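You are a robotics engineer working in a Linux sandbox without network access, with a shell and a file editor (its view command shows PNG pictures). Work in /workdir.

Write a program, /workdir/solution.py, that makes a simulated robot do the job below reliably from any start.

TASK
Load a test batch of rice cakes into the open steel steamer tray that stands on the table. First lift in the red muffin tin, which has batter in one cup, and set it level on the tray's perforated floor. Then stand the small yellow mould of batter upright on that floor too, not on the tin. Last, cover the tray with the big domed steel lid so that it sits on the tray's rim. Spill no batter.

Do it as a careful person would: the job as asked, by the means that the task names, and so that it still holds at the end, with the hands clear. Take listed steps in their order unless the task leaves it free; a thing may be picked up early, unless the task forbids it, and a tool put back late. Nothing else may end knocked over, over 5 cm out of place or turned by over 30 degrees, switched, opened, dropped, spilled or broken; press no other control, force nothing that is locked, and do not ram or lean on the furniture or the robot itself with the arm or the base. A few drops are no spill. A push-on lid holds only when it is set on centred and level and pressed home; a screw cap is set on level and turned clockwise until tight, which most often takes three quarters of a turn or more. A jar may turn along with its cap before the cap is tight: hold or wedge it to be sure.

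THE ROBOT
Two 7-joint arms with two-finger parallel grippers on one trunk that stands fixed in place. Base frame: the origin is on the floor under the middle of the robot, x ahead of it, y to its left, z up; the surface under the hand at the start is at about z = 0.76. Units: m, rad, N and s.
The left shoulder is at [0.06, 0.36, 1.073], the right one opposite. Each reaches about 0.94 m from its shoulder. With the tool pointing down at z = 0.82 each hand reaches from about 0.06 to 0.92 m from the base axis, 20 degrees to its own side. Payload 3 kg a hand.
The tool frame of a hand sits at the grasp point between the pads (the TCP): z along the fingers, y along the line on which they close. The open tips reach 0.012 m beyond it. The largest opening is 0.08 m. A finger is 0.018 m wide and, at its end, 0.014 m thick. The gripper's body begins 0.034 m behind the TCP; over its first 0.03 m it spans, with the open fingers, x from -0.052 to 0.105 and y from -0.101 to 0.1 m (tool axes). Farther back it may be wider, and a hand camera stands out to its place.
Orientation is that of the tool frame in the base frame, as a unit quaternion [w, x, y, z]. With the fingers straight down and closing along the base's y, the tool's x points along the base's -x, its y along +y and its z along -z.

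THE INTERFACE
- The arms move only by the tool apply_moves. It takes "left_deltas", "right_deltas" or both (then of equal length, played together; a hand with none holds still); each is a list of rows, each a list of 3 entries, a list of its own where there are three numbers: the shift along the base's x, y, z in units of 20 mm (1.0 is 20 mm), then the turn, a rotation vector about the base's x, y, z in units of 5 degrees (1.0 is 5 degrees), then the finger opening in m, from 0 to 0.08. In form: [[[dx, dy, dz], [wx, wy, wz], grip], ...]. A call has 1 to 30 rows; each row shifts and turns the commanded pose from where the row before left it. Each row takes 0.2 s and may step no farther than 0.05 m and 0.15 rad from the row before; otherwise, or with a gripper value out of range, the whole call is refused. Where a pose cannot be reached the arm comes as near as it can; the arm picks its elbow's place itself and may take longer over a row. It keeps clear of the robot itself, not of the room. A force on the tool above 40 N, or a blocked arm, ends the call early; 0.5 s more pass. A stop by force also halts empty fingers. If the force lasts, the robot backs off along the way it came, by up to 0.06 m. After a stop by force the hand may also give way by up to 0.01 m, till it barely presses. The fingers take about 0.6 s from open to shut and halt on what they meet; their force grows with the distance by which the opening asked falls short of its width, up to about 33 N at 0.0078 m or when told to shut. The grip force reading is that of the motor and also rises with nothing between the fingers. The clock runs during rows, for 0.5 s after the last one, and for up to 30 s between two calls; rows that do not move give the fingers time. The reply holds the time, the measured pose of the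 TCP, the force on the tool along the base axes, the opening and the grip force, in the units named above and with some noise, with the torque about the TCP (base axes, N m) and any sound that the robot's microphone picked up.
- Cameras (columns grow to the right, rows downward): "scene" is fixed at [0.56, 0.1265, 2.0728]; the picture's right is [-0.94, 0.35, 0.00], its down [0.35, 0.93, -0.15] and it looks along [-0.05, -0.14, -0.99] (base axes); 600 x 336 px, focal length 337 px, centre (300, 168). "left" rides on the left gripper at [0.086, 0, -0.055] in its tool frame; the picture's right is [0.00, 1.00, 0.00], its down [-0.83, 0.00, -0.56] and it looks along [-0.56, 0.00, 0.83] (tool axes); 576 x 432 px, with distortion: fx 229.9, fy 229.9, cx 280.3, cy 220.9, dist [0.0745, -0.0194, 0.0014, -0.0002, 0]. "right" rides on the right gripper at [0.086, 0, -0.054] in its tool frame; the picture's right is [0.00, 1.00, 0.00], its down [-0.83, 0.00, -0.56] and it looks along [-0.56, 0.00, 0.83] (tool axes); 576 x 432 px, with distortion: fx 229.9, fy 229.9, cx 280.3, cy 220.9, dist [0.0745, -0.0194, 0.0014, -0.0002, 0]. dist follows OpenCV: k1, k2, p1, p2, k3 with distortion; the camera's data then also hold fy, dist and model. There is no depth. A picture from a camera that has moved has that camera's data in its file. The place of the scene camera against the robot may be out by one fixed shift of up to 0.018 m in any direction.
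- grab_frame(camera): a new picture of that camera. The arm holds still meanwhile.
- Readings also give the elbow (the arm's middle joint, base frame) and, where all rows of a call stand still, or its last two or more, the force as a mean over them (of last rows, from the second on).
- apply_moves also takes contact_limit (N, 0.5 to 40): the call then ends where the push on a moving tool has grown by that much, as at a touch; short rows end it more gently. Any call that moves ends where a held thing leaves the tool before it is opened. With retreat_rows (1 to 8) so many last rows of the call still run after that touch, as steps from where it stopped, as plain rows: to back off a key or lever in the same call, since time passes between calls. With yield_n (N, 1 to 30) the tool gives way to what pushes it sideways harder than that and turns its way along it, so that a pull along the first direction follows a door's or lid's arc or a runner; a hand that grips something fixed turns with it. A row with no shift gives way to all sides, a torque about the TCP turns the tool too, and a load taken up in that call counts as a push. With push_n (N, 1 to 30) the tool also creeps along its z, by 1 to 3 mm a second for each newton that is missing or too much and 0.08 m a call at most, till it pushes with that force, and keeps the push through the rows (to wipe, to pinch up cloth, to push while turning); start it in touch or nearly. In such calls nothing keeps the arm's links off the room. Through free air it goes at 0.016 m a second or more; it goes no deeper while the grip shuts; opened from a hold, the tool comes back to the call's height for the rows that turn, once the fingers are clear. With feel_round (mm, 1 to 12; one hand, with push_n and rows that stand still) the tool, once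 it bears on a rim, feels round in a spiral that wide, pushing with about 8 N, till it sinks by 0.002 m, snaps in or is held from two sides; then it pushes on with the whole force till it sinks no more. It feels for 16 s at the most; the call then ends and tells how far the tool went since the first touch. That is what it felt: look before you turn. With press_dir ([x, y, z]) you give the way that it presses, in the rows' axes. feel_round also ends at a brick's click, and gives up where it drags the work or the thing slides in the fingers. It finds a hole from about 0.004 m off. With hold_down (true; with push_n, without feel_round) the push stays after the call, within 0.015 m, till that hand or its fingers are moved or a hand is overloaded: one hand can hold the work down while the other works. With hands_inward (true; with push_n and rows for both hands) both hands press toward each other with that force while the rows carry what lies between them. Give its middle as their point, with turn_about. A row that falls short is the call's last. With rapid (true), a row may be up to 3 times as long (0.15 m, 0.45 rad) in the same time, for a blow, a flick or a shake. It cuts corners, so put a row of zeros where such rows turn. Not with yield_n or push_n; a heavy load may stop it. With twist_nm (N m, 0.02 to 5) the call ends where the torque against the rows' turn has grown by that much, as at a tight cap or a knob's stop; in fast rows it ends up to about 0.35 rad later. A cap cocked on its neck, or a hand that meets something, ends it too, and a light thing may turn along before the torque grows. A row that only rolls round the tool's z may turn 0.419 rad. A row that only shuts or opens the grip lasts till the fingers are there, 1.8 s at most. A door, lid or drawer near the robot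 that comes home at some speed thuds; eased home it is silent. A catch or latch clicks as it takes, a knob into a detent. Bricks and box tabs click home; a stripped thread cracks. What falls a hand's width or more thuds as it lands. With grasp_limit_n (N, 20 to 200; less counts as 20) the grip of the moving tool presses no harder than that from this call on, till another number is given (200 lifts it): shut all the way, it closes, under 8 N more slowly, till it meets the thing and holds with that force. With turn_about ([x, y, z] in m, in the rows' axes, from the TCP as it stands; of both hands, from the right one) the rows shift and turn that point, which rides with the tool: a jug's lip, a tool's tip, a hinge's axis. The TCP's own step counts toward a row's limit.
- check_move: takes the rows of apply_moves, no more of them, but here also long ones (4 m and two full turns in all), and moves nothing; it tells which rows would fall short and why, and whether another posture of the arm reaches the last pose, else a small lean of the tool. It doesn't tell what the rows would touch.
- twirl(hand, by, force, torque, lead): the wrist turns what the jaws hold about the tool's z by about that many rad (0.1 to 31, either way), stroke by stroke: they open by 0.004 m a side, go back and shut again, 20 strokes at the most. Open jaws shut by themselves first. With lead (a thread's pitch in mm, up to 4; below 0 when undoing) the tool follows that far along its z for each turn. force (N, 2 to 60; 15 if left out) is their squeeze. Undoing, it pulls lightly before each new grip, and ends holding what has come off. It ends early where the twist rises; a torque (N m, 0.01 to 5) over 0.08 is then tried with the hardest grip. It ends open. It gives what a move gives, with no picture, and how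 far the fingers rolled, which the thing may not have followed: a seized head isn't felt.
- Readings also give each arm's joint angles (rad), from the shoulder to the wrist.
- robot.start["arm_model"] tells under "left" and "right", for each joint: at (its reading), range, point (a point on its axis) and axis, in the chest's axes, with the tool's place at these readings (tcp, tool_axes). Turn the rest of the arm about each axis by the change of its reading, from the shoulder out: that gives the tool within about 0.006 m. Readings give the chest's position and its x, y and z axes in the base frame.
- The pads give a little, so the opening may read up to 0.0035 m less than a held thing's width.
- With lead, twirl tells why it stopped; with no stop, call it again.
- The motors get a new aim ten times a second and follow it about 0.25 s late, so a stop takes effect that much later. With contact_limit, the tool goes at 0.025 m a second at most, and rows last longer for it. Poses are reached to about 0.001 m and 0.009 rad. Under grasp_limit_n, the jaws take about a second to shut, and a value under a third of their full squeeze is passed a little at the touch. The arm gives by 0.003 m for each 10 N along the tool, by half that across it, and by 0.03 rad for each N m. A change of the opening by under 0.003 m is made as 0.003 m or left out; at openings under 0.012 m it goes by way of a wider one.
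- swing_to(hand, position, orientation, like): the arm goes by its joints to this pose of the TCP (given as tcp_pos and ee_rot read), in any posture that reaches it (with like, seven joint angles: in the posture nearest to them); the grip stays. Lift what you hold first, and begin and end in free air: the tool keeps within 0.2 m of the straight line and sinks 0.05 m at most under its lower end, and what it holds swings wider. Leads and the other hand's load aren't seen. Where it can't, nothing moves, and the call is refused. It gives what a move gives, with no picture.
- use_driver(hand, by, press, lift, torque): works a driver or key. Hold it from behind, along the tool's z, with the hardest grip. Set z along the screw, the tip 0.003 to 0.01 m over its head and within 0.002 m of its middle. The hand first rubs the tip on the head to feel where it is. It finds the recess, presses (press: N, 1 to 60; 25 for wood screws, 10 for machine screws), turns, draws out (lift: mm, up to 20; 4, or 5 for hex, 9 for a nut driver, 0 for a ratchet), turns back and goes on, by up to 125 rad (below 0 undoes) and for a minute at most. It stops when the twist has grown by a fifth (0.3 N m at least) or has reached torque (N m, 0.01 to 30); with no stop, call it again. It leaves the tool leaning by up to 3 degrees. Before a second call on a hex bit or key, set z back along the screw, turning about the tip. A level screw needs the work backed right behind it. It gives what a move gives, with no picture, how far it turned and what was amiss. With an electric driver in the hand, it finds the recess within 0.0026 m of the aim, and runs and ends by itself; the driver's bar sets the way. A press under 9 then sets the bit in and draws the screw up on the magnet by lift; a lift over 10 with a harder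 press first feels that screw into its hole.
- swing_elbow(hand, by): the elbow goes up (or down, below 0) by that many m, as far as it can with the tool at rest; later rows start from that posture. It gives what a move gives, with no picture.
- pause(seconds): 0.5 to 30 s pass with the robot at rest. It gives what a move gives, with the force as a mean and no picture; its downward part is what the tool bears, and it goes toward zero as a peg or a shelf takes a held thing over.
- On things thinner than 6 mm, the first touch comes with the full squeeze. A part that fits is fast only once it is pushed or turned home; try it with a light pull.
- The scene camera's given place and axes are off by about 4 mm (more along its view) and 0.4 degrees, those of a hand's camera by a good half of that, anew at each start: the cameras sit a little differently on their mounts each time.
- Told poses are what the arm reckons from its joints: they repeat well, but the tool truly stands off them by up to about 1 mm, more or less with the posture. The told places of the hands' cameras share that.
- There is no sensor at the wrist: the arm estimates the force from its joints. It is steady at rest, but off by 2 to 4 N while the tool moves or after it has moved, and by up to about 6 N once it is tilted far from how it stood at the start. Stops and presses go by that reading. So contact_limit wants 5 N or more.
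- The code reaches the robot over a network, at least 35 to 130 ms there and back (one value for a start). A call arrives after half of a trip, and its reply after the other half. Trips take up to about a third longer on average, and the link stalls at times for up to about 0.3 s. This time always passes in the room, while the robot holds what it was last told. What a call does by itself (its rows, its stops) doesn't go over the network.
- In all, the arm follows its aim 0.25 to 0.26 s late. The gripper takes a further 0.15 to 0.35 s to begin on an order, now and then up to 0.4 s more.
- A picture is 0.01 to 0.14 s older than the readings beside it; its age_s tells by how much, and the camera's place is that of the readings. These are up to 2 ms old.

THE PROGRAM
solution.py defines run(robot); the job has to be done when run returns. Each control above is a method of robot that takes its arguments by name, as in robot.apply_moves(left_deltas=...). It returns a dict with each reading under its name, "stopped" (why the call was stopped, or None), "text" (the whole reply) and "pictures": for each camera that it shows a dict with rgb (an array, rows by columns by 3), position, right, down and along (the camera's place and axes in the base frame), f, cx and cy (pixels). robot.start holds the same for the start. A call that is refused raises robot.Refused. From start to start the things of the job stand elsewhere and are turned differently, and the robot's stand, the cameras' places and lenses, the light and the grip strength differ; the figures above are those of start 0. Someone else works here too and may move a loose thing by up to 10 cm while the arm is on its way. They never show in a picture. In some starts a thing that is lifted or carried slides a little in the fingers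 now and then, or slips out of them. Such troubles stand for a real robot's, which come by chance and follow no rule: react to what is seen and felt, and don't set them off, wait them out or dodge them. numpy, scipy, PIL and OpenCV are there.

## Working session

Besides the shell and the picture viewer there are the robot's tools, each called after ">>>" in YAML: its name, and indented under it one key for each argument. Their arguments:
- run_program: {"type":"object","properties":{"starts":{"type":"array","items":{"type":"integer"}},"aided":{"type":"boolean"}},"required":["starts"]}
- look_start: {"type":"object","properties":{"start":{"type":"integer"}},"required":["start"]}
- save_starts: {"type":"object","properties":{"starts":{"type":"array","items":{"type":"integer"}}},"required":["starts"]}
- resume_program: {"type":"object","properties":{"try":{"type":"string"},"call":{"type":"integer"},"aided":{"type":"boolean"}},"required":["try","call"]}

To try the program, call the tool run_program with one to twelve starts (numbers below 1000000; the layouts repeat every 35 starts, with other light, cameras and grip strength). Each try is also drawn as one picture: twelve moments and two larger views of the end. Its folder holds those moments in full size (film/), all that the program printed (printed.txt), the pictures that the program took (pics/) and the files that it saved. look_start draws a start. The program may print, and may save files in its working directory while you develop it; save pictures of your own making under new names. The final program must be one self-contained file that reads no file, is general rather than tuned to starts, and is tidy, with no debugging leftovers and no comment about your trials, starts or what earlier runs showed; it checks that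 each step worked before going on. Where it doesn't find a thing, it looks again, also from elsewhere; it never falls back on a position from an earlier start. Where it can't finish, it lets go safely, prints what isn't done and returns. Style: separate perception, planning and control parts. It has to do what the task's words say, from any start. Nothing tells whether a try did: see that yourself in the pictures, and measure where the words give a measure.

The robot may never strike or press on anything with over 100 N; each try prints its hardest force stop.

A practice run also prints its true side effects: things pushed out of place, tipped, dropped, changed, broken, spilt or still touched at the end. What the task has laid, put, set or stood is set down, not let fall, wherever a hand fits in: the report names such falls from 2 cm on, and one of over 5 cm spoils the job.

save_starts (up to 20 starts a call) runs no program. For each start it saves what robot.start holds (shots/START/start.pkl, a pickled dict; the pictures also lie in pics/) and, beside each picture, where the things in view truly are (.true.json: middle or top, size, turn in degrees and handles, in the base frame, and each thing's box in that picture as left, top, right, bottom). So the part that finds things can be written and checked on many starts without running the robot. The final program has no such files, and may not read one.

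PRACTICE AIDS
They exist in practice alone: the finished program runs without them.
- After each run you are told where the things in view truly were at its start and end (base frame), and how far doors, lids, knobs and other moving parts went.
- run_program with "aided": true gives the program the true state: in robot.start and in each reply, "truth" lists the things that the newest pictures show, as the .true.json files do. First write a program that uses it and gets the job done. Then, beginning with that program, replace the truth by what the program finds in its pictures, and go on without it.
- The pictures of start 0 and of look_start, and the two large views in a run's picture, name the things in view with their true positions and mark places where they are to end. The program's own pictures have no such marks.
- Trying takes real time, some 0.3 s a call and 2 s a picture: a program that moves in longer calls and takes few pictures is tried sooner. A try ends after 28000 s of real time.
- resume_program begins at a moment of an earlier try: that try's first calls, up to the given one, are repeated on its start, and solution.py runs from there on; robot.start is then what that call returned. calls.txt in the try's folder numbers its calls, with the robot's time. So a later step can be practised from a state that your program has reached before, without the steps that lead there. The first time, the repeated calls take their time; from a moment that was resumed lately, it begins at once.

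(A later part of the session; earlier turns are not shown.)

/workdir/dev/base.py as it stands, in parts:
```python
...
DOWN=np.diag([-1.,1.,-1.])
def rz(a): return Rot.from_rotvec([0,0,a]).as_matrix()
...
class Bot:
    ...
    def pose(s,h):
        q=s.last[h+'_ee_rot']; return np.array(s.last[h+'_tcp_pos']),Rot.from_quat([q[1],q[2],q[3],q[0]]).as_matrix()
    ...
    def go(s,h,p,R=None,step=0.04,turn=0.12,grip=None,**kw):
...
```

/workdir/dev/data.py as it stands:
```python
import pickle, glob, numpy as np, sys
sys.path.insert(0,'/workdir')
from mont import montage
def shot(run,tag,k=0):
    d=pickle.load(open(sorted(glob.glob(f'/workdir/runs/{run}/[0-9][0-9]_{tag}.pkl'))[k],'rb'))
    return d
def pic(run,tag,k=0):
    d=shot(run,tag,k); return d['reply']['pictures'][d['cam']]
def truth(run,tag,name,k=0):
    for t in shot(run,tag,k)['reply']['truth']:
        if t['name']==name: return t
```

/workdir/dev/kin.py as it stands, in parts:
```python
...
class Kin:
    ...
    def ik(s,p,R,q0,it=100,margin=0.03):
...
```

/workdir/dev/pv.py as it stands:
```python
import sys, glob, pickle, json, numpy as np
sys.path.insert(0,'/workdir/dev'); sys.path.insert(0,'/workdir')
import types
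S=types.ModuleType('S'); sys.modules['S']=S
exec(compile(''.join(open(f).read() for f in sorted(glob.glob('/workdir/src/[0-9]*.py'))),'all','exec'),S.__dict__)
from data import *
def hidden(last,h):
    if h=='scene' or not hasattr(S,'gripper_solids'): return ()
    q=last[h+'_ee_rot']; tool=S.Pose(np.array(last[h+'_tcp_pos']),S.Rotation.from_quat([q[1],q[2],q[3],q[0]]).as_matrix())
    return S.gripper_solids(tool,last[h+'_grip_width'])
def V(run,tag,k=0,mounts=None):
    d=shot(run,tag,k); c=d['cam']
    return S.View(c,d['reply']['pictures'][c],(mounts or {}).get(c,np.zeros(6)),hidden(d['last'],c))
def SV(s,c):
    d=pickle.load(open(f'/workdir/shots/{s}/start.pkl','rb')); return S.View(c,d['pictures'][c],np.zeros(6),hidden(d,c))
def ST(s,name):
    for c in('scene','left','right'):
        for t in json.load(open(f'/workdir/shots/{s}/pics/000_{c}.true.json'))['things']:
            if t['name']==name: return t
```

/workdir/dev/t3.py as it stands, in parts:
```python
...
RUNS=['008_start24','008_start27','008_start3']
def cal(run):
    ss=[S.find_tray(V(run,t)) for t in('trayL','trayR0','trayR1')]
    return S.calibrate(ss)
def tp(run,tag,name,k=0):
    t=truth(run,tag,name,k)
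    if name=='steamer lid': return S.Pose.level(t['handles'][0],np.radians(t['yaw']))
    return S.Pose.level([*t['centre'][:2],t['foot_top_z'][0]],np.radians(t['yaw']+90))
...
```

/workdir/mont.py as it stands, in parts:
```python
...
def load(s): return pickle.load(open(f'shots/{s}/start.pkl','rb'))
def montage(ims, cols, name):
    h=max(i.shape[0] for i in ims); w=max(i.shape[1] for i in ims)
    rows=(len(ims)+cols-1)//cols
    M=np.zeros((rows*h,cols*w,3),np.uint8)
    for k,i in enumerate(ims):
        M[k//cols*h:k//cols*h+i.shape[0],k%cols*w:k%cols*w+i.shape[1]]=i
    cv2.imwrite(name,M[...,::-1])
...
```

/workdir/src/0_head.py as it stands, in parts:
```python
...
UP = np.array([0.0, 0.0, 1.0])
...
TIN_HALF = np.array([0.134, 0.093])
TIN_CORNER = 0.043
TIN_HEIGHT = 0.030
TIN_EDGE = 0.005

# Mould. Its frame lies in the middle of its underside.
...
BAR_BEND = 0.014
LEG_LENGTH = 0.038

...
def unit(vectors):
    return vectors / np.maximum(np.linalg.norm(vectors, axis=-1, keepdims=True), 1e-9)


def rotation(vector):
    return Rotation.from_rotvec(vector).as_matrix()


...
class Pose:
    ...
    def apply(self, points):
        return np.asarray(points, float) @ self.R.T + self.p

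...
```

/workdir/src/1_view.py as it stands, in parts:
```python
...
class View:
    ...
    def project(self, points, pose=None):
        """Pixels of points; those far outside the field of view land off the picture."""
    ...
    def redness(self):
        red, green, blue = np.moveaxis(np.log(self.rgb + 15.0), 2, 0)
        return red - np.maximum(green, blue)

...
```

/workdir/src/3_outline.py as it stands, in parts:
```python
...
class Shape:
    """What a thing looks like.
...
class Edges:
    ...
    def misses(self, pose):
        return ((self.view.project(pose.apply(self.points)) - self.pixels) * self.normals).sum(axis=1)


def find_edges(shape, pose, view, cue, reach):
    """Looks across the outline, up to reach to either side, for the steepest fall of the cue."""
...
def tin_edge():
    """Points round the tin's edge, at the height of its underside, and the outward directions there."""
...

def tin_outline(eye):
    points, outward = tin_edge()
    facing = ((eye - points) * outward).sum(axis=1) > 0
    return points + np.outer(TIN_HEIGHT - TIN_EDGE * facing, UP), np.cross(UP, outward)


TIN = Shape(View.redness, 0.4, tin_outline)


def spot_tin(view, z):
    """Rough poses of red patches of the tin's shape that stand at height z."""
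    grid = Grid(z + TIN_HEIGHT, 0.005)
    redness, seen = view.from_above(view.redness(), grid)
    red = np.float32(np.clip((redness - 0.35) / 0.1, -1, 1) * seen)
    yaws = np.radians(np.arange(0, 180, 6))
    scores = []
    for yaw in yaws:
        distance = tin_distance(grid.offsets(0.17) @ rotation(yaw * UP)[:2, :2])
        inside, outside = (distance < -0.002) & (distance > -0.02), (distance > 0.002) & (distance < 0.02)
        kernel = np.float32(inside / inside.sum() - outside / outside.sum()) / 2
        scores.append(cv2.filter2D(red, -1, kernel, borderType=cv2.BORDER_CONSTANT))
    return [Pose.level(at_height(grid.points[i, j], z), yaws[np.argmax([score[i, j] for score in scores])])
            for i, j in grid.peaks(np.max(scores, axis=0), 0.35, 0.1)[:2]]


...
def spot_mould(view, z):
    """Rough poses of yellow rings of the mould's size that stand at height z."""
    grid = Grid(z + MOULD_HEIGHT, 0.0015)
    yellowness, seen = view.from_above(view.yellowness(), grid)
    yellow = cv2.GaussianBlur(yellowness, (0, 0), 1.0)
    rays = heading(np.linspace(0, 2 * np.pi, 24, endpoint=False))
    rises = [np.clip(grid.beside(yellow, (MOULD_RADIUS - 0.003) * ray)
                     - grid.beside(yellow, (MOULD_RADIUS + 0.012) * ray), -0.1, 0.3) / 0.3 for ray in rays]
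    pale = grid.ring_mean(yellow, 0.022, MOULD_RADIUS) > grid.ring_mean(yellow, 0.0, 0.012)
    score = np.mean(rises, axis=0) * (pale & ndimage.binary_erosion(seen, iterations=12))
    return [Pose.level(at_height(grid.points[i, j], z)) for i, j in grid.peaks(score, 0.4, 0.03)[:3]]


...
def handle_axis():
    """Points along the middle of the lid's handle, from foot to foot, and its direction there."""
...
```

```bash
cd /workdir/dev && cat > t4.py <<'EOF'
from t3 import *
from scipy import optimize
np.set_printoptions(precision=2)
M={r:cal(r)[1] for r in RUNS}
def prep(shape,name,tags):
    o=[]
    for r in RUNS:
        for t in tags:
            v=V(r,t,0,M[r]); o.append((v,shape.cue(v),tp(r,t,name),r,t))
    return o
def fitp(shape,data,setp,x0,label):
    def res(x):
        setp(x); out=[]
        for v,c,p,r,t in data:
            e=S.find_edges(shape,p,v,c,0.006); m=e.misses(p)
            d=np.linalg.norm(p.apply(e.points)-v.pose.p,axis=1)/v.focal[0]*1000
            out.append(np.sum(e.weights*np.log1p((m*d/0.8)**2))/max(e.weights.sum(),1))
        return np.mean(out)
    r=optimize.minimize(res,x0,method='Powell',options=dict(xtol=0.05,ftol=1e-3,maxfev=400,direc=np.eye(len(x0))*0.5)); print(label,r.x,r.fun,res(x0)); setp(r.x)
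def st(x): S.TIN_HALF=x[:2]/1000; S.TIN_CORNER=x[2]/1000; S.TIN_HEIGHT=x[3]/1000; S.TIN_EDGE=x[4]/1000
fitp(S.TIN,prep(S.TIN,'spare muffin tin',['surveyR','tinHigh','tinLow','tinDone','mouldDone','mouldOver']),st,np.array([134,93,43,27,2.]),'tin')
def sm(x): S.MOULD_RADIUS=x[0]/1000; S.MOULD_HEIGHT=x[1]/1000
fitp(S.MOULD,prep(S.MOULD,'puto mould',['surveyR','tinHigh','mouldHigh','mouldLow','mouldGrip','mouldDone']),sm,np.array([28.5,29.]),'mould')
def sh(x): S.BAR_RADIUS,S.BAR_HALF,S.BAR_BEND=x/1000; S.HANDLE_AXIS,S.HANDLE_ALONG=S.handle_axis()
D=prep(S.LID,'steamer lid',['lidView0','lidView1','lidPre','lidOpen','endPre'])
fitp(S.LID,D,sh,np.array([6.2,42,14.]),'handle')
import cv2
ims=[]
for v,c,p,r,t in D[5:9]+D[10:12]:
    e=S.find_edges(S.LID,p,v,c,0.004); k=3 if t!='lidOpen' else 1
    u,w=np.int32(v.project(p.p-[0,0,0.02])) if k==3 else (288,216)
    x0,y0=max(u-288//k,0),max(w-216//k,0)
    im=cv2.resize(np.uint8(255*(v.rgb/255)**0.7)[y0:y0+432//k,x0:x0+576//k],None,fx=k,fy=k,interpolation=cv2.INTER_CUBIC)
    for a,b in zip(v.project(p.apply(e.points)),e.pixels):
        cv2.circle(im,tuple(np.int32((a-[x0,y0]+.5)*k)),1,(255,0,0),-1); cv2.circle(im,tuple(np.int32((b-[x0,y0]+.5)*k)),1,(0,255,0),-1)
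    ims.append(im)
montage(ims,3,'/workdir/pics/a.png')
EOF
python t4.py
```

```text
tin [133.34  91.3   46.55  29.37 -17.53] 0.8848893061482562 1.2587277180735168
mould [28.67 29.17] 0.9644085372995254 1.0168445090674547
handle [ 6.23 41.97 14.03] 0.6532990246555781 0.6656768015067819
```

View /workdir/pics/a.png

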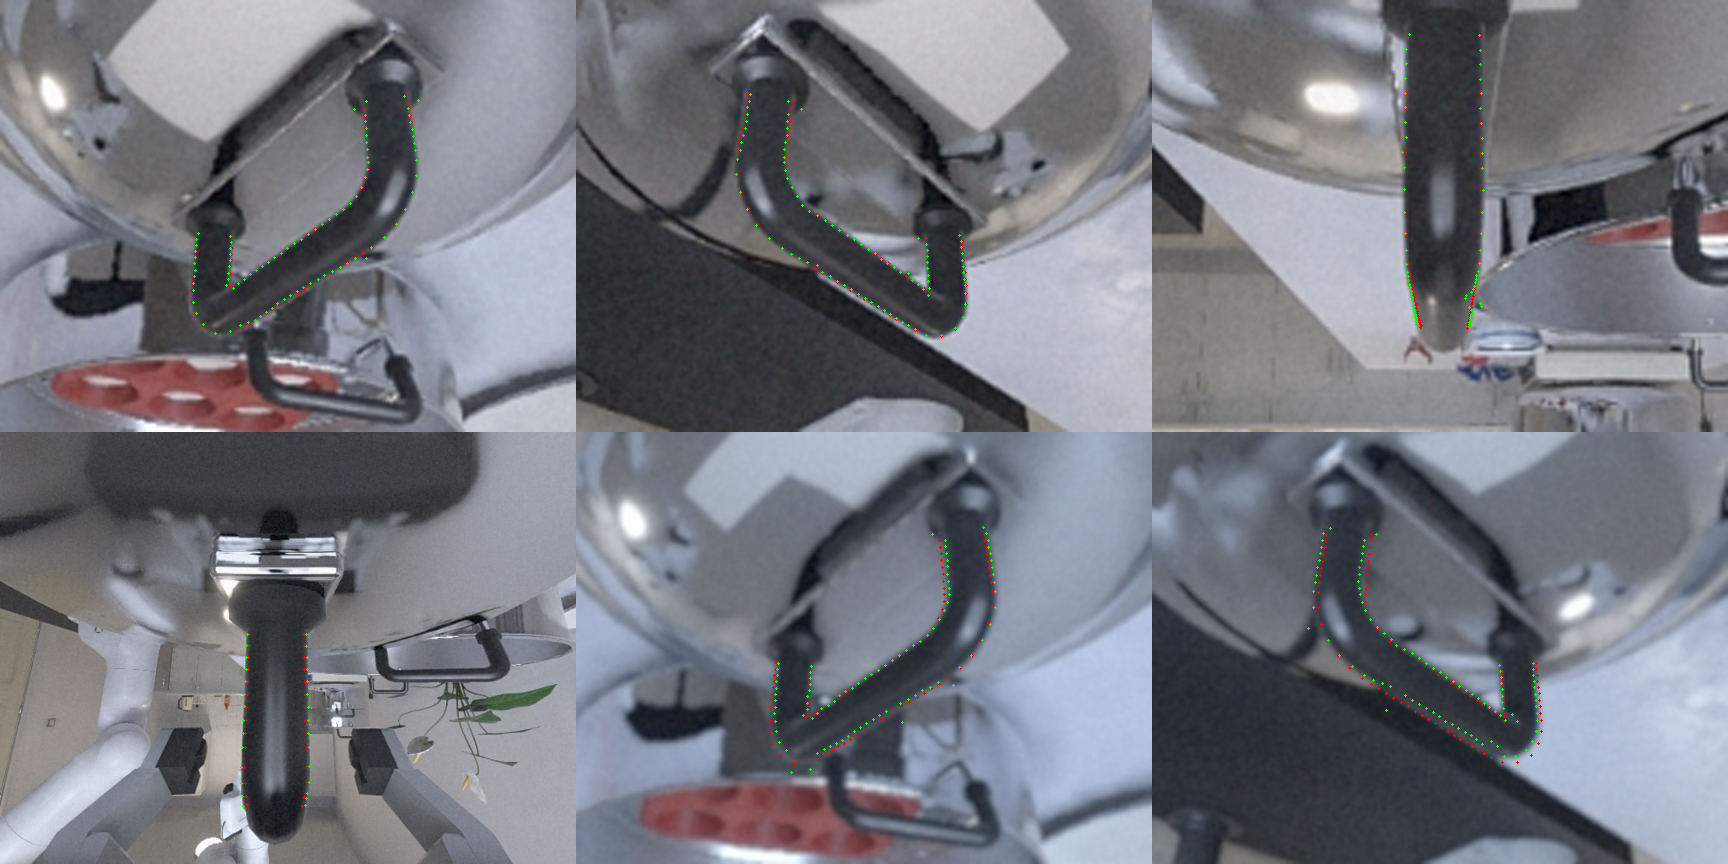

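```bash
cd /workdir/dev && cat > ov.py <<'EOF'
from pv import *
import cv2
def overlay(shape,p,v,reach=0.006,k=1,centre=None,size=(576,432)):
    e=S.find_edges(shape,p,v,shape.cue(v),reach); W,H=size
    u,w=np.int32(v.project(p.p if centre is None else centre)) if k>1 else (288,216)
    x0,y0=max(u-W//2//k,0),max(w-H//2//k,0)
    im=cv2.resize(np.uint8(255*(v.rgb/255)**0.7)[y0:y0+H//k,x0:x0+W//k],None,fx=k,fy=k,interpolation=cv2.INTER_CUBIC)
    for a,b,wt in zip(v.project(p.apply(e.points)),e.pixels,e.weights):
        cv2.circle(im,tuple(np.int32((a-[x0,y0]+.5)*k)),1,(0,0,255),-1); cv2.circle(im,tuple(np.int32((b-[x0,y0]+.5)*k)),1,(0,255,0) if wt>0.35 else (255,255,0),-1)
    return im
EOF
python - <<'EOF'
from t3 import *
from ov import overlay
S.TIN_HEIGHT=0.027; S.TIN_EDGE=0.0
r=RUNS[0]; m=cal(r)[1]
montage([overlay(S.TIN,tp(r,t,'spare muffin tin'),V(r,t,0,m),0.012) for t in ['tinHigh','tinLow','tinDone']],3,'/workdir/pics/a.png')
EOF
```

```text
(no output)
```

View /workdir/pics/a.png

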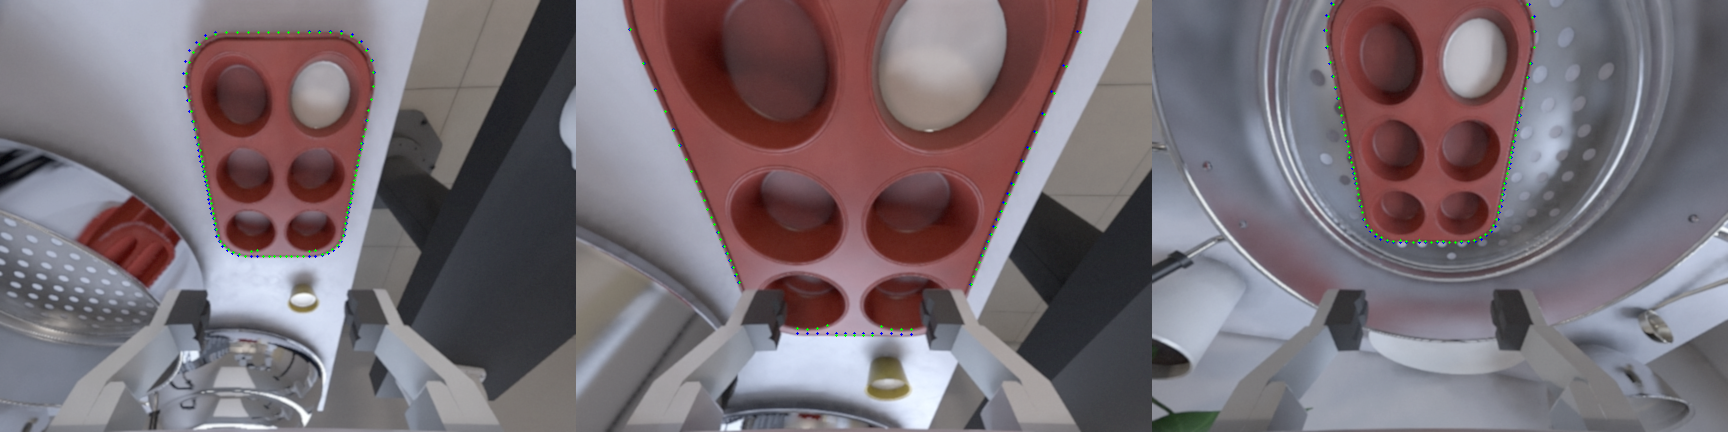

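```bash
cd /workdir && python - <<'EOF'
t=open('src/3_outline.py').read()
a=t.index('def tin_outline'); b=t.index('def spot_tin')
t=t[:a]+'''def tin_outline(eye):
    """Seen at a flat angle the glossy tin looks grey, so those parts are left out."""
    points, outward = tin_edge()
    points = points + TIN_HEIGHT * UP
    steep = unit(eye - points)[:, 2] > 0.55
    return points[steep], np.cross(UP, outward[steep])


TIN = Shape(lambda view: np.tanh(view.redness() / 0.5), 0.5, tin_outline)


'''+t[b:]
t=t.replace('''    score = np.mean(rises, axis=0) * (pale & ndimage.binary_erosion(seen, iterations=12))''','''    score = cv2.GaussianBlur(np.mean(rises, axis=0), (0, 0), 2.0) * (pale & ndimage.binary_erosion(seen, iterations=12))''')
open('src/3_outline.py','w').write(t)
h=open('src/0_head.py').read()
h=h.replace('\nTIN_EDGE = 0.005','').replace('LEG_LENGTH = 0.038','LEG_LENGTH = 0.034')
open('src/0_head.py','w').write(h)
EOF
cd dev && sed -i 's/; S.TIN_EDGE=x\[4\]\/1000//; s/np.array(\[134,93,43,27,2.\])/np.array([134,93,43,27.])/' t4.py && sed -n 1,22p t4.py | grep -v "^fitp(S.LID\|^def sh\|^D=" > t5.py && python t5.py
```

```text
tin [134.14  92.71  48.35  28.04] 0.8520507957269134 1.0129174677629385
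```

```bash
cd /workdir && sed -i 's/^TIN_CORNER = 0.043/TIN_CORNER = 0.048/; s/^TIN_HEIGHT = 0.030/TIN_HEIGHT = 0.028/' src/0_head.py && cd dev && python t3.py | grep "tin \|008" | cut -c1-150; sed -n 1,60p e5.py | head -0; python - <<'EOF'
import pickle
d=pickle.load(open('/workdir/shots/0/start.pkl','rb')); print(d.keys()); print(d['arm_model']['left']); print({k:(v if k!='rgb' else 0) for k,v in d['pictures']['left'].items()})
EOF
```

```text
008_start24 [-0.2 -0.7 -3. ] {'left': array([ 1.4,  1. , -3.4, -2.7,  1.7, -0.5]), 'right': array([ 1.5,  1.5, -0.1, -0.7,  0.8,  0.2])}
  tin surveyL [-5.  0.  0.] yaw 0.0 tilt 0.0 sup 0.00 -> [-1.9 -0.6 -0.8] yaw -0.4 tilt 0.0 sup 1.00 0.27 0.07
  tin surveyR [-5.  0.  0.] yaw 0.0 tilt 0.0 sup 0.00 -> [-0.5 -1.3 -2.4] yaw -0.1 tilt 0.0 sup 1.00 0.27 0.09
  tin surveyS [  5. -15.   0.] yaw 0.0 tilt 0.0 sup 0.00 -> [  4.4 -16.6  -0.4] yaw -0.1 tilt 0.0 sup 1.00 0.27 0.07
  tin tinHigh [0. 0. 0.] yaw 0.0 tilt 0.0 sup 0.00 -> [-0.9 -0.  -1.1] yaw -0.2 tilt 0.0 sup 1.00 0.28 0.07
  tin tinLow [  0. -10.   0.] yaw 0.0 tilt 0.0 sup 0.00 -> [ -0.6 -10.2   0.1] yaw -0.1 tilt 0.0 sup 1.00 0.28 0.09
  tin tinDone [-4. -3.  0.] yaw -1.0 tilt 0.0 sup 0.00 -> [-1.  -0.7 -0.9] yaw -0.5 tilt 0.0 sup 1.00 0.29 0.09
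  tin mouldDone [ 1. -3.  0.] yaw -1.0 tilt 0.0 sup 0.00 -> [-1.6 -1.2 -0.3] yaw -0.5 tilt 0.0 sup 1.00 0.26 0.07
008_start27 [ 0.3 -1.4 -3. ] {'left': array([ 1.1, -0.8,  6.7,  1.3, -0.7, -1.9]), 'right': array([ 0.1,  1. , -5.8,  1.1, -0.7,  0. ])}
  tin surveyR [0. 0. 0.] yaw 0.0 tilt 0.0 sup 0.00 -> [-0.6 -2.1 -0.9] yaw -0.2 tilt 0.0 sup 1.00 0.28 0.1
  tin surveyS [ -5. -15.   0.] yaw 0.0 tilt 0.0 sup 0.00 -> [ -3.9 -13.6  -0.1] yaw 0.1 tilt 0.0 sup 0.65 0.34 0.07
  tin tinHigh [ 0. -5.  0.] yaw 0.0 tilt 0.0 sup 0.00 -> [-0.5 -0.6 -0.9] yaw -0.2 tilt 0.0 sup 0.99 0.27 0.07
  tin tinLow [  0. -15.   0.] yaw 0.0 tilt 0.0 sup 0.00 -> [ -0.5 -15.   -0.4] yaw -0.2 tilt 0.0 sup 0.95 0.25 0.05
  tin tinDone [0. 1. 0.] yaw -2.0 tilt 0.0 sup 0.00 -> [ 1.3 -1.1  0.1] yaw -0.4 tilt 0.0 sup 1.00 0.25 0.08
  tin mouldDone [0. 1. 0.] yaw -2.0 tilt 0.0 sup 0.00 -> [ 0.1 -0.9  0.6] yaw -0.4 tilt 0.0 sup 1.00 0.29 0.08
008_start3 [ 0.6  0.4 -3. ] {'left': array([ 1.2, -2.9,  3.9,  3. , -1.4, -1.1]), 'right': array([ 0. ,  2.9, -3. , -2.7, -0.3, -1. ])}
  tin surveyL [-5.  0.  0.] yaw -6.0 tilt 0.0 sup 0.00 -> [-0.8 -0.6 -0.7] yaw -0.7 tilt 0.0 sup 1.00 0.27 0.13
  tin surveyR [0. 0. 0.] yaw 0.0 tilt 0.0 sup 0.00 -> [-0.1  0.2 -2.6] yaw -0.1 tilt 0.0 sup 1.00 0.26 0.09
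  tin surveyS [-10. -15.   0.] yaw 0.0 tilt 0.0 sup 0.00 -> [-11.2 -15.5  -0.4] yaw -0.5 tilt 0.0 sup 1.00 0.27 0.08
  tin tinHigh [0. 0. 0.] yaw 0.0 tilt 0.0 sup 0.00 -> [ 0.5  0.6 -1.4] yaw -0.2 tilt 0.0 sup 1.00 0.27 0.08
  tin tinLow [  0. -10.   0.] yaw 0.0 tilt 0.0 sup 0.00 -> [ 0.2  1.1 -0.2] yaw -0.1 tilt 0.0 sup 1.00 0.27 0.08
  tin tinDone [4. 2. 0.] yaw 3.0 tilt 0.0 sup 0.00 -> [ 0.9  0.  -0.4] yaw 0.2 tilt 0.0 sup 1.00 0.35 0.11
  tin mouldDone [-1.  2.  0.] yaw -3.0 tilt 0.0 sup 0.00 -> [-0.   0.5  0.4] yaw 0.2 tilt 0.0 sup 1.00 0.41 0.12
dict_keys(['stopped', 'text', 'clock', 'left_tcp_pos', 'left_ee_rot', 'left_contact_force', 'left_wrist_torque', 'left_grip_width', 'left_finger_force', 'left_joint angles', 'left_elbow', 'right_tcp_pos', 'right_ee_rot', 'right_contact_force', 'right_wrist_torque', 'right_grip_width', 'right_finger_force', 'right_joint angles', 'right_elbow', 'chest position', 'chest axes', 'pictures', 'arm_model'])
{'at': [0.07138, 0.00017, 0.07924, 1.94377, 0.0, 1.19747, 0.15045], 'range': [[-2.86234, 2.86234], [-1.72788, 1.72788], [-2.86234, 2.86234], [0.10472, 3.03687], [-2.86234, 2.86234], [-0.57596, 3.12414], [-3.64774, 2.07694]], 'point': [[0.06, 0.36, 0.0], [0.06, 0.36, 0.0], [0.0601, 0.36, 0.316], [0.1416, 0.3476, 0.316], [0.5249, 0.2895, 0.2528], [0.5249, 0.2895, 0.2528], [0.6119, 0.2763, 0.1458]], 'axis': [[0.0, 0.0, -1.0], [0.0713, 0.9975, 0.0], [-0.0002, 0.0, -1.0], [0.15, 0.9887, 0.0], [-0.9206, 0.1397, 0.3646], [0.1501, 0.9887, 0.0], [-0.0001, 0.0, 1.0]], 'slides': [False, False, False, False, False, False, False], 'tcp': [0.6119, 0.2763, 0.0458], 'tool_axes': [[-1.0, 0.0001, -0.0001], [0.0001, 1.0, 0.0], [0.0001, 0.0, -1.0]]}
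{'position': array([0.5262, 0.2764, 1.173 ]), 'right': array([2.e-04, 1.e+00, 3.e-04]), 'down': array([ 8.268e-01, -4.000e-04,  5.625e-01]), 'along': array([ 5.625e-01,  2.000e-04, -8.268e-01]), 'f': 229.9, 'cx': 280.3, 'cy': 220.9, 'fy': 229.9, 'dist': array([ 0.0745, -0.0194,  0.0014, -0.0002,  0.    ]), 'model': 'radial', 'age_s': 0.052, 'rgb': 0}
```

```bash
cd /workdir/dev && python - <<'EOF'
from pv import *
R=np.array([.06,-.36]);L=np.array([.06,.36]);n=np.linalg.norm
for s in range(35):
    t=ST(s,'upper steamer tray'); m=ST(s,'puto mould'); tin=ST(s,'spare muffin tin'); l=ST(s,'steamer lid')
    c=np.array(t['top'][:2]); mm=np.array(m['centre'][:2]) if m else np.full(2,np.nan)
    tt=c+[-.36,-.18]; ll=c+[-.25,.4]
    print(s,c,'R %.3f L %.3f'%(n(c-R),n(c-L)),'| tin R %.3f'%n(tt-R),'| mould',mm,np.round(mm-c,3),'R %.3f L %.3f'%(n(mm-R),n(mm-L)),'lid gap %.3f'%(n(mm-ll)-.226), 'tray gap %.3f'%(n(mm-c)-.226))
EOF
cat > e6.py <<'EOF'
def run(robot):
    b=Bot(robot)
    b.go('right',[0.45,-0.36,1.0],rz(D(90))@DOWN)
    for yaw in (90,0):
      for x in (0.36,0.34,0.32,0.30,0.28,0.25):
        p0,R0=b.pose('right'); w=Rot.from_matrix(rz(D(yaw))@DOWN@R0.T).as_rotvec()
        rows=[[((np.array([x,-0.36,1.0])-p0)/0.02).tolist(),(w/D(5)).tolist(),0.08]]+[[[0,0,-1.1],[0,0,0],0.08]]*10
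        r=robot.check_move(right_deltas=rows); print(yaw,x,{k:v for k,v in r.items() if k!='pictures'})
    for x in (0.85,0.86,0.87,0.88):
        p0,R0=b.pose('right')
        rows=[[((np.array([x,-0.36,0.94])-p0)/0.02).tolist(),[0,0,-18],0.08]]+[[[0,0,-1.6],[0,0,0],0.08]]*5
        print(x,robot.check_move(right_deltas=rows)['text'])
    for x in (0.34,0.31,0.28):
        b.go('right',[x,-0.36,1.0],rz(D(90))@DOWN); b.go('right',[x,-0.36,0.87],rz(D(90))@DOWN); b.go('right',[x,-0.36,0.82],rz(D(90))@DOWN);  b.go('right',[x,-0.36,1.0],rz(D(90))@DOWN)
EOF
cat base.py e6.py > ../solution.py
```

```text
0 [ 0.72 -0.1 ] R 0.709 L 0.804 | tin R 0.310 | mould [0.265 0.008] [-0.455  0.108] R 0.421 L 0.407 lid gap 0.131 tray gap 0.242
1 [ 0.72 -0.1 ] R 0.709 L 0.804 | tin R 0.310 | mould [ 0.346 -0.05 ] [-0.374  0.05 ] R 0.422 L 0.500 lid gap 0.145 tray gap 0.151
2 [ 0.77 -0.15] R 0.740 L 0.874 | tin R 0.351 | mould [ 0.364 -0.047] [-0.406  0.103] R 0.436 L 0.508 lid gap 0.109 tray gap 0.193
3 [ 0.72 -0.1 ] R 0.709 L 0.804 | tin R 0.310 | mould [ 0.321 -0.06 ] [-0.399  0.04 ] R 0.398 L 0.494 lid gap 0.164 tray gap 0.175
4 [ 0.72 -0.1 ] R 0.709 L 0.804 | tin R 0.310 | mould [ 0.31  -0.009] [-0.41   0.091] R 0.431 L 0.446 lid gap 0.122 tray gap 0.194
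5 [ 0.72 -0.15] R 0.693 L 0.834 | tin R 0.301 | mould [ 0.271 -0.101] [-0.449  0.049] R 0.334 L 0.507 lid gap 0.177 tray gap 0.226
6 [ 0.72 -0.15] R 0.693 L 0.834 | tin R 0.301 | mould [ 0.295 -0.142] [-0.425  0.008] R 0.321 L 0.554 lid gap 0.203 tray gap 0.199
7 [ 0.77 -0.05] R 0.775 L 0.820 | tin R 0.373 | mould [0.316 0.007] [-0.454  0.057] R 0.447 L 0.436 lid gap 0.173 tray gap 0.232
8 [ 0.72 -0.1 ] R 0.709 L 0.804 | tin R 0.310 | mould [ 0.319 -0.051] [-0.401  0.049] R 0.403 L 0.486 lid gap 0.156 tray gap 0.178
9 [ 0.72 -0.1 ] R 0.709 L 0.804 | tin R 0.310 | mould [ 0.343 -0.001] [-0.377  0.099] R 0.457 L 0.459 lid gap 0.101 tray gap 0.164
10 [ 0.72 -0.1 ] R 0.709 L 0.804 | tin R 0.310 | mould [ 0.317 -0.009] [-0.403  0.091] R 0.435 L 0.450 lid gap 0.119 tray gap 0.187
11 [ 0.72 -0.1 ] R 0.709 L 0.804 | tin R 0.310 | mould [ 0.319 -0.077] [-0.401  0.023] R 0.384 L 0.508 lid gap 0.180 tray gap 0.176
12 [ 0.72 -0.15] R 0.693 L 0.834 | tin R 0.301 | mould [ 0.31  -0.064] [-0.41   0.086] R 0.387 L 0.492 lid gap 0.126 tray gap 0.193
13 [ 0.72 -0.1 ] R 0.709 L 0.804 | tin R 0.310 | mould [ 0.351 -0.068] [-0.369  0.032] R 0.412 L 0.518 lid gap 0.161 tray gap 0.144
14 [ 0.72 -0.05] R 0.729 L 0.777 | tin R 0.327 | mould [0.314 0.066] [-0.406  0.116] R 0.496 L 0.389 lid gap 0.098 tray gap 0.196
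15 [ 0.72 -0.1 ] R 0.709 L 0.804 | tin R 0.310 | mould [ 0.349 -0.095] [-0.371  0.005] R 0.392 L 0.539 lid gap 0.187 tray gap 0.145
16 [ 0.72 -0.05] R 0.729 L 0.777 | tin R 0.327 | mould [0.254 0.074] [-0.466  0.124] R 0.475 L 0.346 lid gap 0.124 tray gap 0.256
17 [ 0.72 -0.05] R 0.729 L 0.777 | tin R 0.327 | mould [0.33  0.071] [-0.39   0.121] R 0.509 L 0.396 lid gap 0.086 tray gap 0.182
18 [ 0.72 -0.1 ] R 0.709 L 0.804 | tin R 0.310 | mould [ 0.338 -0.073] [-0.382  0.027] R 0.400 L 0.515 lid gap 0.170 tray gap 0.157
19 [ 0.77 -0.05] R 0.775 L 0.820 | tin R 0.373 | mould [0.38  0.007] [-0.39   0.057] R 0.487 L 0.476 lid gap 0.144 tray gap 0.168
20 [ 0.77 -0.15] R 0.740 L 0.874 | tin R 0.351 | mould [ 0.299 -0.023] [-0.471  0.127] R 0.413 L 0.451 lid gap 0.125 tray gap 0.262
21 [ 0.72 -0.1 ] R 0.709 L 0.804 | tin R 0.310 | mould [0.259 0.007] [-0.461  0.107] R 0.417 L 0.405 lid gap 0.135 tray gap 0.247
22 [ 0.72 -0.1 ] R 0.709 L 0.804 | tin R 0.310 | mould [ 0.316 -0.035] [-0.404  0.065] R 0.414 L 0.471 lid gap 0.143 tray gap 0.183
23 [ 0.77 -0.05] R 0.775 L 0.820 | tin R 0.373 | mould [ 0.302 -0.014] [-0.468  0.036] R 0.422 L 0.445 lid gap 0.198 tray gap 0.243
24 [ 0.82 -0.1 ] R 0.803 L 0.888 | tin R 0.408 | mould [ 0.419 -0.032] [-0.401  0.068] R 0.486 L 0.532 lid gap 0.139 tray gap 0.181
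25 [ 0.72 -0.1 ] R 0.709 L 0.804 | tin R 0.310 | mould [ 0.298 -0.072] [-0.422  0.028] R 0.374 L 0.493 lid gap 0.184 tray gap 0.197
26 [ 0.72 -0.1 ] R 0.709 L 0.804 | tin R 0.310 | mould [ 0.283 -0.082] [-0.437  0.018] R 0.356 L 0.495 lid gap 0.199 tray gap 0.211
27 [ 0.72 -0.2 ] R 0.679 L 0.866 | tin R 0.301 | mould [ 0.32  -0.196] [-0.4    0.004] R 0.307 L 0.614 lid gap 0.197 tray gap 0.174
28 [ 0.77 -0.05] R 0.775 L 0.820 | tin R 0.373 | mould [0.341 0.019] [-0.429  0.069] R 0.472 L 0.442 lid gap 0.150 tray gap 0.209
29 [ 0.72 -0.05] R 0.729 L 0.777 | tin R 0.327 | mould [0.304 0.047] [-0.416  0.097] R 0.475 L 0.397 lid gap 0.119 tray gap 0.201
30 [ 0.77 -0.05] R 0.775 L 0.820 | tin R 0.373 | mould [0.317 0.021] [-0.453  0.071] R 0.460 L 0.425 lid gap 0.161 tray gap 0.233
31 [ 0.72 -0.1 ] R 0.709 L 0.804 | tin R 0.310 | mould [ 0.255 -0.071] [-0.465  0.029] R 0.349 L 0.473 lid gap 0.203 tray gap 0.240
32 [ 0.72 -0.05] R 0.729 L 0.777 | tin R 0.327 | mould [0.258 0.041] [-0.462  0.091] R 0.447 L 0.375 lid gap 0.149 tray gap 0.245
33 [ 0.72 -0.05] R 0.729 L 0.777 | tin R 0.327 | mould [ 0.308 -0.01 ] [-0.412  0.04 ] R 0.429 L 0.445 lid gap 0.169 tray gap 0.188
34 [ 0.77 -0.05] R 0.775 L 0.820 | tin R 0.373 | mould [ 0.365 -0.045] [-0.405  0.005] R 0.438 L 0.507 lid gap 0.198 tray gap 0.179
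```

>>> run_program:
  starts: [24]
  aided: true

```text
start 24: the program ran to its end; ended at 16 s after 29 calls; force stops 0; side effects: none; picture: runs/009_start24/film.png
truly, at the start (base frame, m): spare muffin tin middle [0.46, -0.28, 0.776], turned 0.0 degrees; upper steamer tray top [0.82, -0.1, 0.763], turned -70.0 degrees; puto mould middle [0.419, -0.032, 0.775], turned -135.0 degrees; steamer lid middle [0.57, 0.3, 0.874], turned -90.0 degrees; rim of the upper steamer tray top [0.82, -0.1, 0.866], turned -78.0 degrees
truly, at the end (base frame, m): spare muffin tin middle [0.46, -0.28, 0.776], turned 0.0 degrees; upper steamer tray top [0.82, -0.1, 0.763], turned -70.0 degrees; puto mould middle [0.419, -0.032, 0.775], turned -135.0 degrees; steamer lid middle [0.57, 0.3, 0.874], turned -90.0 degrees; rim of the upper steamer tray top [0.82, -0.1, 0.866], turned -78.0 degrees
 arm is stretched; short by 0.017 m and 0.052 rad; no clear posture reaches the last pose from here; it does with the tool turned by [0.0, -0.524, 0.0] rad about the base axes)
right to [ 0.34 -0.36  1.  ] got [ 0.3398 -0.3599  0.9985] rot err 0.0094 F [0.5, 0.3, 0.6] T [0.02, -0.04, 0.17] w 0.0799 0.0 q [0.192, -0.838, -0.216, 2.976, -0.197, 0.991, -1.415] clk 5.4 []
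right to [ 0.34 -0.36  0.87] got [ 0.3398 -0.3599  0.8709] rot err 0.0063 F [0.6, 0.7, 1.3] T [-0.14, -0.03, 0.06] w 0.0799 0.1 q [0.773, -0.559, -1.066, 3.03, -0.922, 0.625, -0.972] clk 7.0 []
right to [ 0.34 -0.36  0.82] got [ 0.3408 -0.3603  0.8249] rot err 0.0066 F [0.8, 0.9, 1.1] T [-0.16, 0.03, 0.18] w 0.0799 0.1 q [0.946, -0.199, -1.21, 3.032, -0.826, 0.258, -1.019] clk 8.0 []
right to [ 0.34 -0.36  1.  ] got [ 0.34   -0.3594  1.0008] rot err 0.002 F [1.2, -0.4, 0.7] T [0.16, -0.06, 0.09] w 0.0799 0.1 q [0.689, -1.031, -0.733, 2.927, -0.668, 1.196, -1.033] clk 9.5 []
right to [ 0.31 -0.36  1.  ] got [ 0.3099 -0.3606  0.9994] rot err 0.002 F [0.6, 0.7, 0.9] T [-0.03, -0.08, 0.01] w 0.0799 0.0 q [0.614, -1.161, -0.679, 3.005, -0.649, 1.269, -1.047] clk 10.3 []
right to [ 0.31 -0.36  0.87] got [ 0.3102 -0.3594  0.949 ] rot err 0.0072 F [0.8, 1.1, 1.4] T [-0.16, -0.11, -0.08] w 0.0799 0.1 q [0.871, -1.388, -1.094, 3.032, -1.075, 1.435, -0.803] clk 11.4 []
right to [ 0.31 -0.36  0.82] got [ 0.3103 -0.36    0.9486] rot err 0.0072 F [0.9, 1.1, 1.0] T [-0.12, -0.07, -0.02] w 0.0799 0.0 q [0.871, -1.386, -1.094, 3.032, -1.075, 1.435, -0.803] clk 12.2 []
right to [ 0.31 -0.36  1.  ] got [ 0.3099 -0.3601  1.0003] rot err 0.0063 F [0.0, 0.4, 0.1] T [0.11, -0.09, 0.1] w 0.0799 0.1 q [0.911, -1.436, -0.918, 2.96, -0.904, 1.545, -0.801] clk 13.2 []
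right to [ 0.28 -0.36  1.  ] got [ 0.2824 -0.3602  0.9992] rot err 0.0049 F [2.2, 0.7, 0.7] T [-0.02, 0.29, 0.07] w 0.0799 0.0 q [0.827, -1.522, -0.852, 3.032, -0.855, 1.597, -0.822] clk 14.1 []
right to [ 0.28 -0.36  0.87] got [ 0.2821 -0.36    0.997 ] rot err 0.004 F [1.2, 1.0, 1.3] T [0.04, 0.13, 0.3] w 0.0799 0.1 q [0.831, -1.529, -0.864, 3.033, -0.866, 1.6, -0.817] clk 14.9 []
right to [ 0.28 -0.36  0.82] got [ 0.2822 -0.3601  0.9971] rot err 0.004 F [1.3, 1.0, 1.3] T [0.04, 0.14, 0.29] w 0.0799 0.1 q [0.831, -1.529, -0.864, 3.033, -0.866, 1.6, -0.817] clk 15.7 []
right to [ 0.28 -0.36  1.  ] got [ 0.2822 -0.3601  0.9971] rot err 0.004 F [1.3, 0.9, 1.3] T [0.04, 0.14, 0.3] w 0.0799 0.1 q [0.831, -1.529, -0.864, 3.033, -0.866, 1.6, -0.817] clk 16.4 []
```

```bash
cd /workdir && head -18 runs/009_start24/printed.txt | cut -c1-520; cd dev; cat > t6.py <<'EOF'
from pv import *
from kin import Kin
d=pickle.load(open('/workdir/shots/0/start.pkl','rb')); K=Kin(d,'right'); rng=np.random.default_rng(0)
def T(a,t=0): return S.rotation(a*S.UP)@S.rotation(np.array([0,-t,0]))@S.TOOL_DOWN
np.set_printoptions(precision=2,suppress=True,linewidth=150)
for x in (0.34,0.32,0.30,0.28):
  for z in (0.78,0.87,0.94):
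    sols=[]
    for k in range(12):
        q,e=K.ik(np.array([x,-0.36,z]),T(np.pi/2),rng.uniform(K.rng[:,0]*0.7,K.rng[:,1]*0.9),it=150,margin=0.005)
        if e<1e-3: sols.append(q)
    print(x,z,len(sols),[s for s in sorted(sols,key=lambda q:q[3])[:2]])
EOF
python t6.py
```

```text
right to [ 0.45 -0.36  1.  ] got [ 0.4499 -0.3599  1.0008] rot err 0.008 F [0.4, 1.2, 0.8] T [-0.14, -0.04, 0.0] w 0.0799 0.1 q [0.267, -0.396, -0.272, 2.665, -0.129, 0.869, -1.473] clk 3.4 []
90 0.36 {'stopped': None, 'text': 'every row is in reach', 'every row is in reach': '', 'truth': [{'name': 'spare muffin tin', 'centre': [0.46, -0.28, 0.776], 'size': [0.186, 0.268, 0.032], 'yaw': 0.0, 'tilt': 0, 'foot_top_z': [0.76, 0.792]}, {'name': 'upper steamer tray', 'top': [0.82, -0.1, 0.763], 'size': [0.38, 0.28], 'yaw': -70.0}, {'name': 'puto mould', 'centre': [0.419, -0.032, 0.775], 'size': [0.058, 0.055, 0.03], 'yaw': -135.0, 'tilt': 0, 'foot_top_z': [0.76, 0.79]}, {'name': 'steamer lid', 'centre': [0.57
90 0.34 {'stopped': None, 'text': 'every row is in reach', 'every row is in reach': '', 'truth': [{'name': 'spare muffin tin', 'centre': [0.46, -0.28, 0.776], 'size': [0.186, 0.268, 0.032], 'yaw': 0.0, 'tilt': 0, 'foot_top_z': [0.76, 0.792]}, {'name': 'upper steamer tray', 'top': [0.82, -0.1, 0.763], 'size': [0.38, 0.28], 'yaw': -70.0}, {'name': 'puto mould', 'centre': [0.419, -0.032, 0.775], 'size': [0.058, 0.055, 0.03], 'yaw': -135.0, 'tilt': 0, 'foot_top_z': [0.76, 0.79]}, {'name': 'steamer lid', 'centre': [0.57
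90 0.32 {'stopped': None, 'text': 'every row is in reach', 'every row is in reach': '', 'truth': [{'name': 'spare muffin tin', 'centre': [0.46, -0.28, 0.776], 'size': [0.186, 0.268, 0.032], 'yaw': 0.0, 'tilt': 0, 'foot_top_z': [0.76, 0.792]}, {'name': 'upper steamer tray', 'top': [0.82, -0.1, 0.763], 'size': [0.38, 0.28], 'yaw': -70.0}, {'name': 'puto mould', 'centre': [0.419, -0.032, 0.775], 'size': [0.058, 0.055, 0.03], 'yaw': -135.0, 'tilt': 0, 'foot_top_z': [0.76, 0.79]}, {'name': 'steamer lid', 'centre': [0.57
90 0.3 {'stopped': None, 'text': 'right hand would fall short: row 4, 5, 6, 7, 8, 9, 10, 11 (row 4: joint 2, 4 at its end (1 is at the shoulder); short by 0.012 m and 0.0 rad; another posture of the arm reaches the last pose)', 'right hand would fall short': 'row 4, 5, 6, 7, 8, 9, 10, 11 (row 4: joint 2, 4 at its end (1 is at the shoulder); short by 0.012 m and 0.0 rad; another posture of the arm reaches the last pose)', 'truth': [{'name': 'spare muffin tin', 'centre': [0.46, -0.28, 0.776], 'size': [0.186, 0.268, 0
90 0.28 {'stopped': None, 'text': 'right hand would fall short: row 2, 3, 4, 5, 6, 7, 8, 9, 10, 11 (row 2: joint 2, 4 at its end (1 is at the shoulder); short by 0.009 m and 0.0 rad; another posture of the arm reaches the last pose)', 'right hand would fall short': 'row 2, 3, 4, 5, 6, 7, 8, 9, 10, 11 (row 2: joint 2, 4 at its end (1 is at the shoulder); short by 0.009 m and 0.0 rad; another posture of the arm reaches the last pose)', 'truth': [{'name': 'spare muffin tin', 'centre': [0.46, -0.28, 0.776], 'size': [0.
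90 0.25 {'stopped': None, 'text': "right hand would fall short: row 1, 2, 3, 4, 5, 6, 7, 8, 9, 10, 11 (row 1: the arm would meet the robot's body; short by 0.033 m and 0.0 rad; no clear posture reaches the last pose from here; it does with the tool turned by [-0.192, 0.192, 0.0] rad about the base axes)", 'right hand would fall short': "row 1, 2, 3, 4, 5, 6, 7, 8, 9, 10, 11 (row 1: the arm would meet the robot's body; short by 0.033 m and 0.0 rad; no clear posture reaches the last pose from here; it does with the t
0 0.36 {'stopped': None, 'text': 'every row is in reach', 'every row is in reach': '', 'truth': [{'name': 'spare muffin tin', 'centre': [0.46, -0.28, 0.776], 'size': [0.186, 0.268, 0.032], 'yaw': 0.0, 'tilt': 0, 'foot_top_z': [0.76, 0.792]}, {'name': 'upper steamer tray', 'top': [0.82, -0.1, 0.763], 'size': [0.38, 0.28], 'yaw': -70.0}, {'name': 'puto mould', 'centre': [0.419, -0.032, 0.775], 'size': [0.058, 0.055, 0.03], 'yaw': -135.0, 'tilt': 0, 'foot_top_z': [0.76, 0.79]}, {'name': 'steamer lid', 'centre': [0.57,
0 0.34 {'stopped': None, 'text': 'every row is in reach', 'every row is in reach': '', 'truth': [{'name': 'spare muffin tin', 'centre': [0.46, -0.28, 0.776], 'size': [0.186, 0.268, 0.032], 'yaw': 0.0, 'tilt': 0, 'foot_top_z': [0.76, 0.792]}, {'name': 'upper steamer tray', 'top': [0.82, -0.1, 0.763], 'size': [0.38, 0.28], 'yaw': -70.0}, {'name': 'puto mould', 'centre': [0.419, -0.032, 0.775], 'size': [0.058, 0.055, 0.03], 'yaw': -135.0, 'tilt': 0, 'foot_top_z': [0.76, 0.79]}, {'name': 'steamer lid', 'centre': [0.57,
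0 0.32 {'stopped': None, 'text': 'every row is in reach', 'every row is in reach': '', 'truth': [{'name': 'spare muffin tin', 'centre': [0.46, -0.28, 0.776], 'size': [0.186, 0.268, 0.032], 'yaw': 0.0, 'tilt': 0, 'foot_top_z': [0.76, 0.792]}, {'name': 'upper steamer tray', 'top': [0.82, -0.1, 0.763], 'size': [0.38, 0.28], 'yaw': -70.0}, {'name': 'puto mould', 'centre': [0.419, -0.032, 0.775], 'size': [0.058, 0.055, 0.03], 'yaw': -135.0, 'tilt': 0, 'foot_top_z': [0.76, 0.79]}, {'name': 'steamer lid', 'centre': [0.57,
0 0.3 {'stopped': None, 'text': 'right hand would fall short: row 4, 5, 6, 7, 8, 9, 10, 11 (row 4: joint 2, 4 at its end (1 is at the shoulder); short by 0.01 m and 0.0 rad; another posture of the arm reaches the last pose)', 'right hand would fall short': 'row 4, 5, 6, 7, 8, 9, 10, 11 (row 4: joint 2, 4 at its end (1 is at the shoulder); short by 0.01 m and 0.0 rad; another posture of the arm reaches the last pose)', 'truth': [{'name': 'spare muffin tin', 'centre': [0.46, -0.28, 0.776], 'size': [0.186, 0.268, 0.03
0 0.28 {'stopped': None, 'text': 'right hand would fall short: row 2, 3, 4, 5, 6, 7, 8, 9, 10, 11 (row 2: joint 2, 4 at its end (1 is at the shoulder); short by 0.006 m and 0.0 rad; another posture of the arm reaches the last pose)', 'right hand would fall short': 'row 2, 3, 4, 5, 6, 7, 8, 9, 10, 11 (row 2: joint 2, 4 at its end (1 is at the shoulder); short by 0.006 m and 0.0 rad; another posture of the arm reaches the last pose)', 'truth': [{'name': 'spare muffin tin', 'centre': [0.46, -0.28, 0.776], 'size': [0.1
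0 0.25 {'stopped': None, 'text': 'right hand would fall short: row 1, 2, 3, 4, 5, 6, 7, 8, 9, 10, 11 (row 1: joint 2, 4 at its end (1 is at the shoulder); short by 0.019 m and 0.14 rad; no clear posture reaches the last pose from here; it does with the tool turned by [-0.192, 0.192, 0.0] rad about the base axes)', 'right hand would fall short': 'row 1, 2, 3, 4, 5, 6, 7, 8, 9, 10, 11 (row 1: joint 2, 4 at its end (1 is at the shoulder); short by 0.019 m and 0.14 rad; no clear posture reaches the last pose from here;
0.85 every row is in reach
0.86 every row is in reach
0.87 right hand would fall short: row 1, 2, 3, 4, 5, 6 (row 1: the arm is stretched; short by 0.006 m and 0.017 rad; no clear posture reaches the last pose from here; it does with the tool turned by [0.0, -0.524, 0.0] rad about the base axes)
0.88 right hand would fall short: row 1, 2, 3, 4, 5, 6 (row 1: the arm is stretched; short by 0.017 m and 0.052 rad; no clear posture reaches the last pose from here; it does with the tool turned by [0.0, -0.524, 0.0] rad about the base axes)
right to [ 0.34 -0.36  1.  ] got [ 0.3398 -0.3599  0.9985] rot err 0.0094 F [0.5, 0.3, 0.6] T [0.02, -0.04, 0.17] w 0.0799 0.0 q [0.192, -0.838, -0.216, 2.976, -0.197, 0.991, -1.415] clk 5.4 []
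0.34 0.78 7 [array([-0.18,  0.37,  0.3 ,  2.54,  2.72, -0.26,  2.07]), array([ 0.71,  0.49, -0.94,  2.71, -1.88, -0.41,  0.16])]
0.34 0.87 5 [array([-2.07,  1.72,  1.56,  2.97, -1.61,  1.72, -0.68]), array([ 1.07, -1.72, -1.58,  2.97, -1.61,  1.72, -0.68])]
0.34 0.94 6 [array([-2.  ,  1.72,  1.85,  2.92, -1.33,  1.78, -0.64]), array([ 1.14, -1.72, -1.29,  2.92, -1.33,  1.78, -0.64])]
0.32 0.78 8 [array([ 0.12,  0.34, -0.21,  2.59, -2.83, -0.22,  1.19]), array([-0.15,  0.34,  0.27,  2.61,  2.73, -0.23,  2.07])]
0.32 0.87 2 [array([-0.99, -1.71,  1.59,  3.03,  1.6 ,  1.71, -2.44]), array([ 0.99, -1.7 , -1.59,  3.03, -1.6 ,  1.7 , -0.7 ])]
0.32 0.94 6 [array([ 1.06, -1.72, -1.27,  2.98, -1.29,  1.77, -0.66]), array([ 1.06, -1.72, -1.27,  2.98, -1.29,  1.77, -0.66])]
0.3 0.78 6 [array([ 0.8 ,  0.44, -1.07,  2.91, -1.61, -0.38, -0.19]), array([-1.26,  0.26,  0.83,  2.97, -1.59,  0.19, -0.43])]
0.3 0.87 1 [array([ 1.44,  0.18, -1.58,  2.7 , -2.75, -0.47,  1.08])]
0.3 0.94 0 []
0.28 0.78 2 [array([-0.08,  0.28,  0.21,  2.73,  2.76, -0.15,  2.07]), array([ 0.17,  0.24, -0.5 ,  2.88, -2.06, -0.13,  0.18])]
0.28 0.87 1 [array([ 1.35, -0.13, -1.25,  2.75,  2.86, -0.44,  1.93])]
0.28 0.94 0 []
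```

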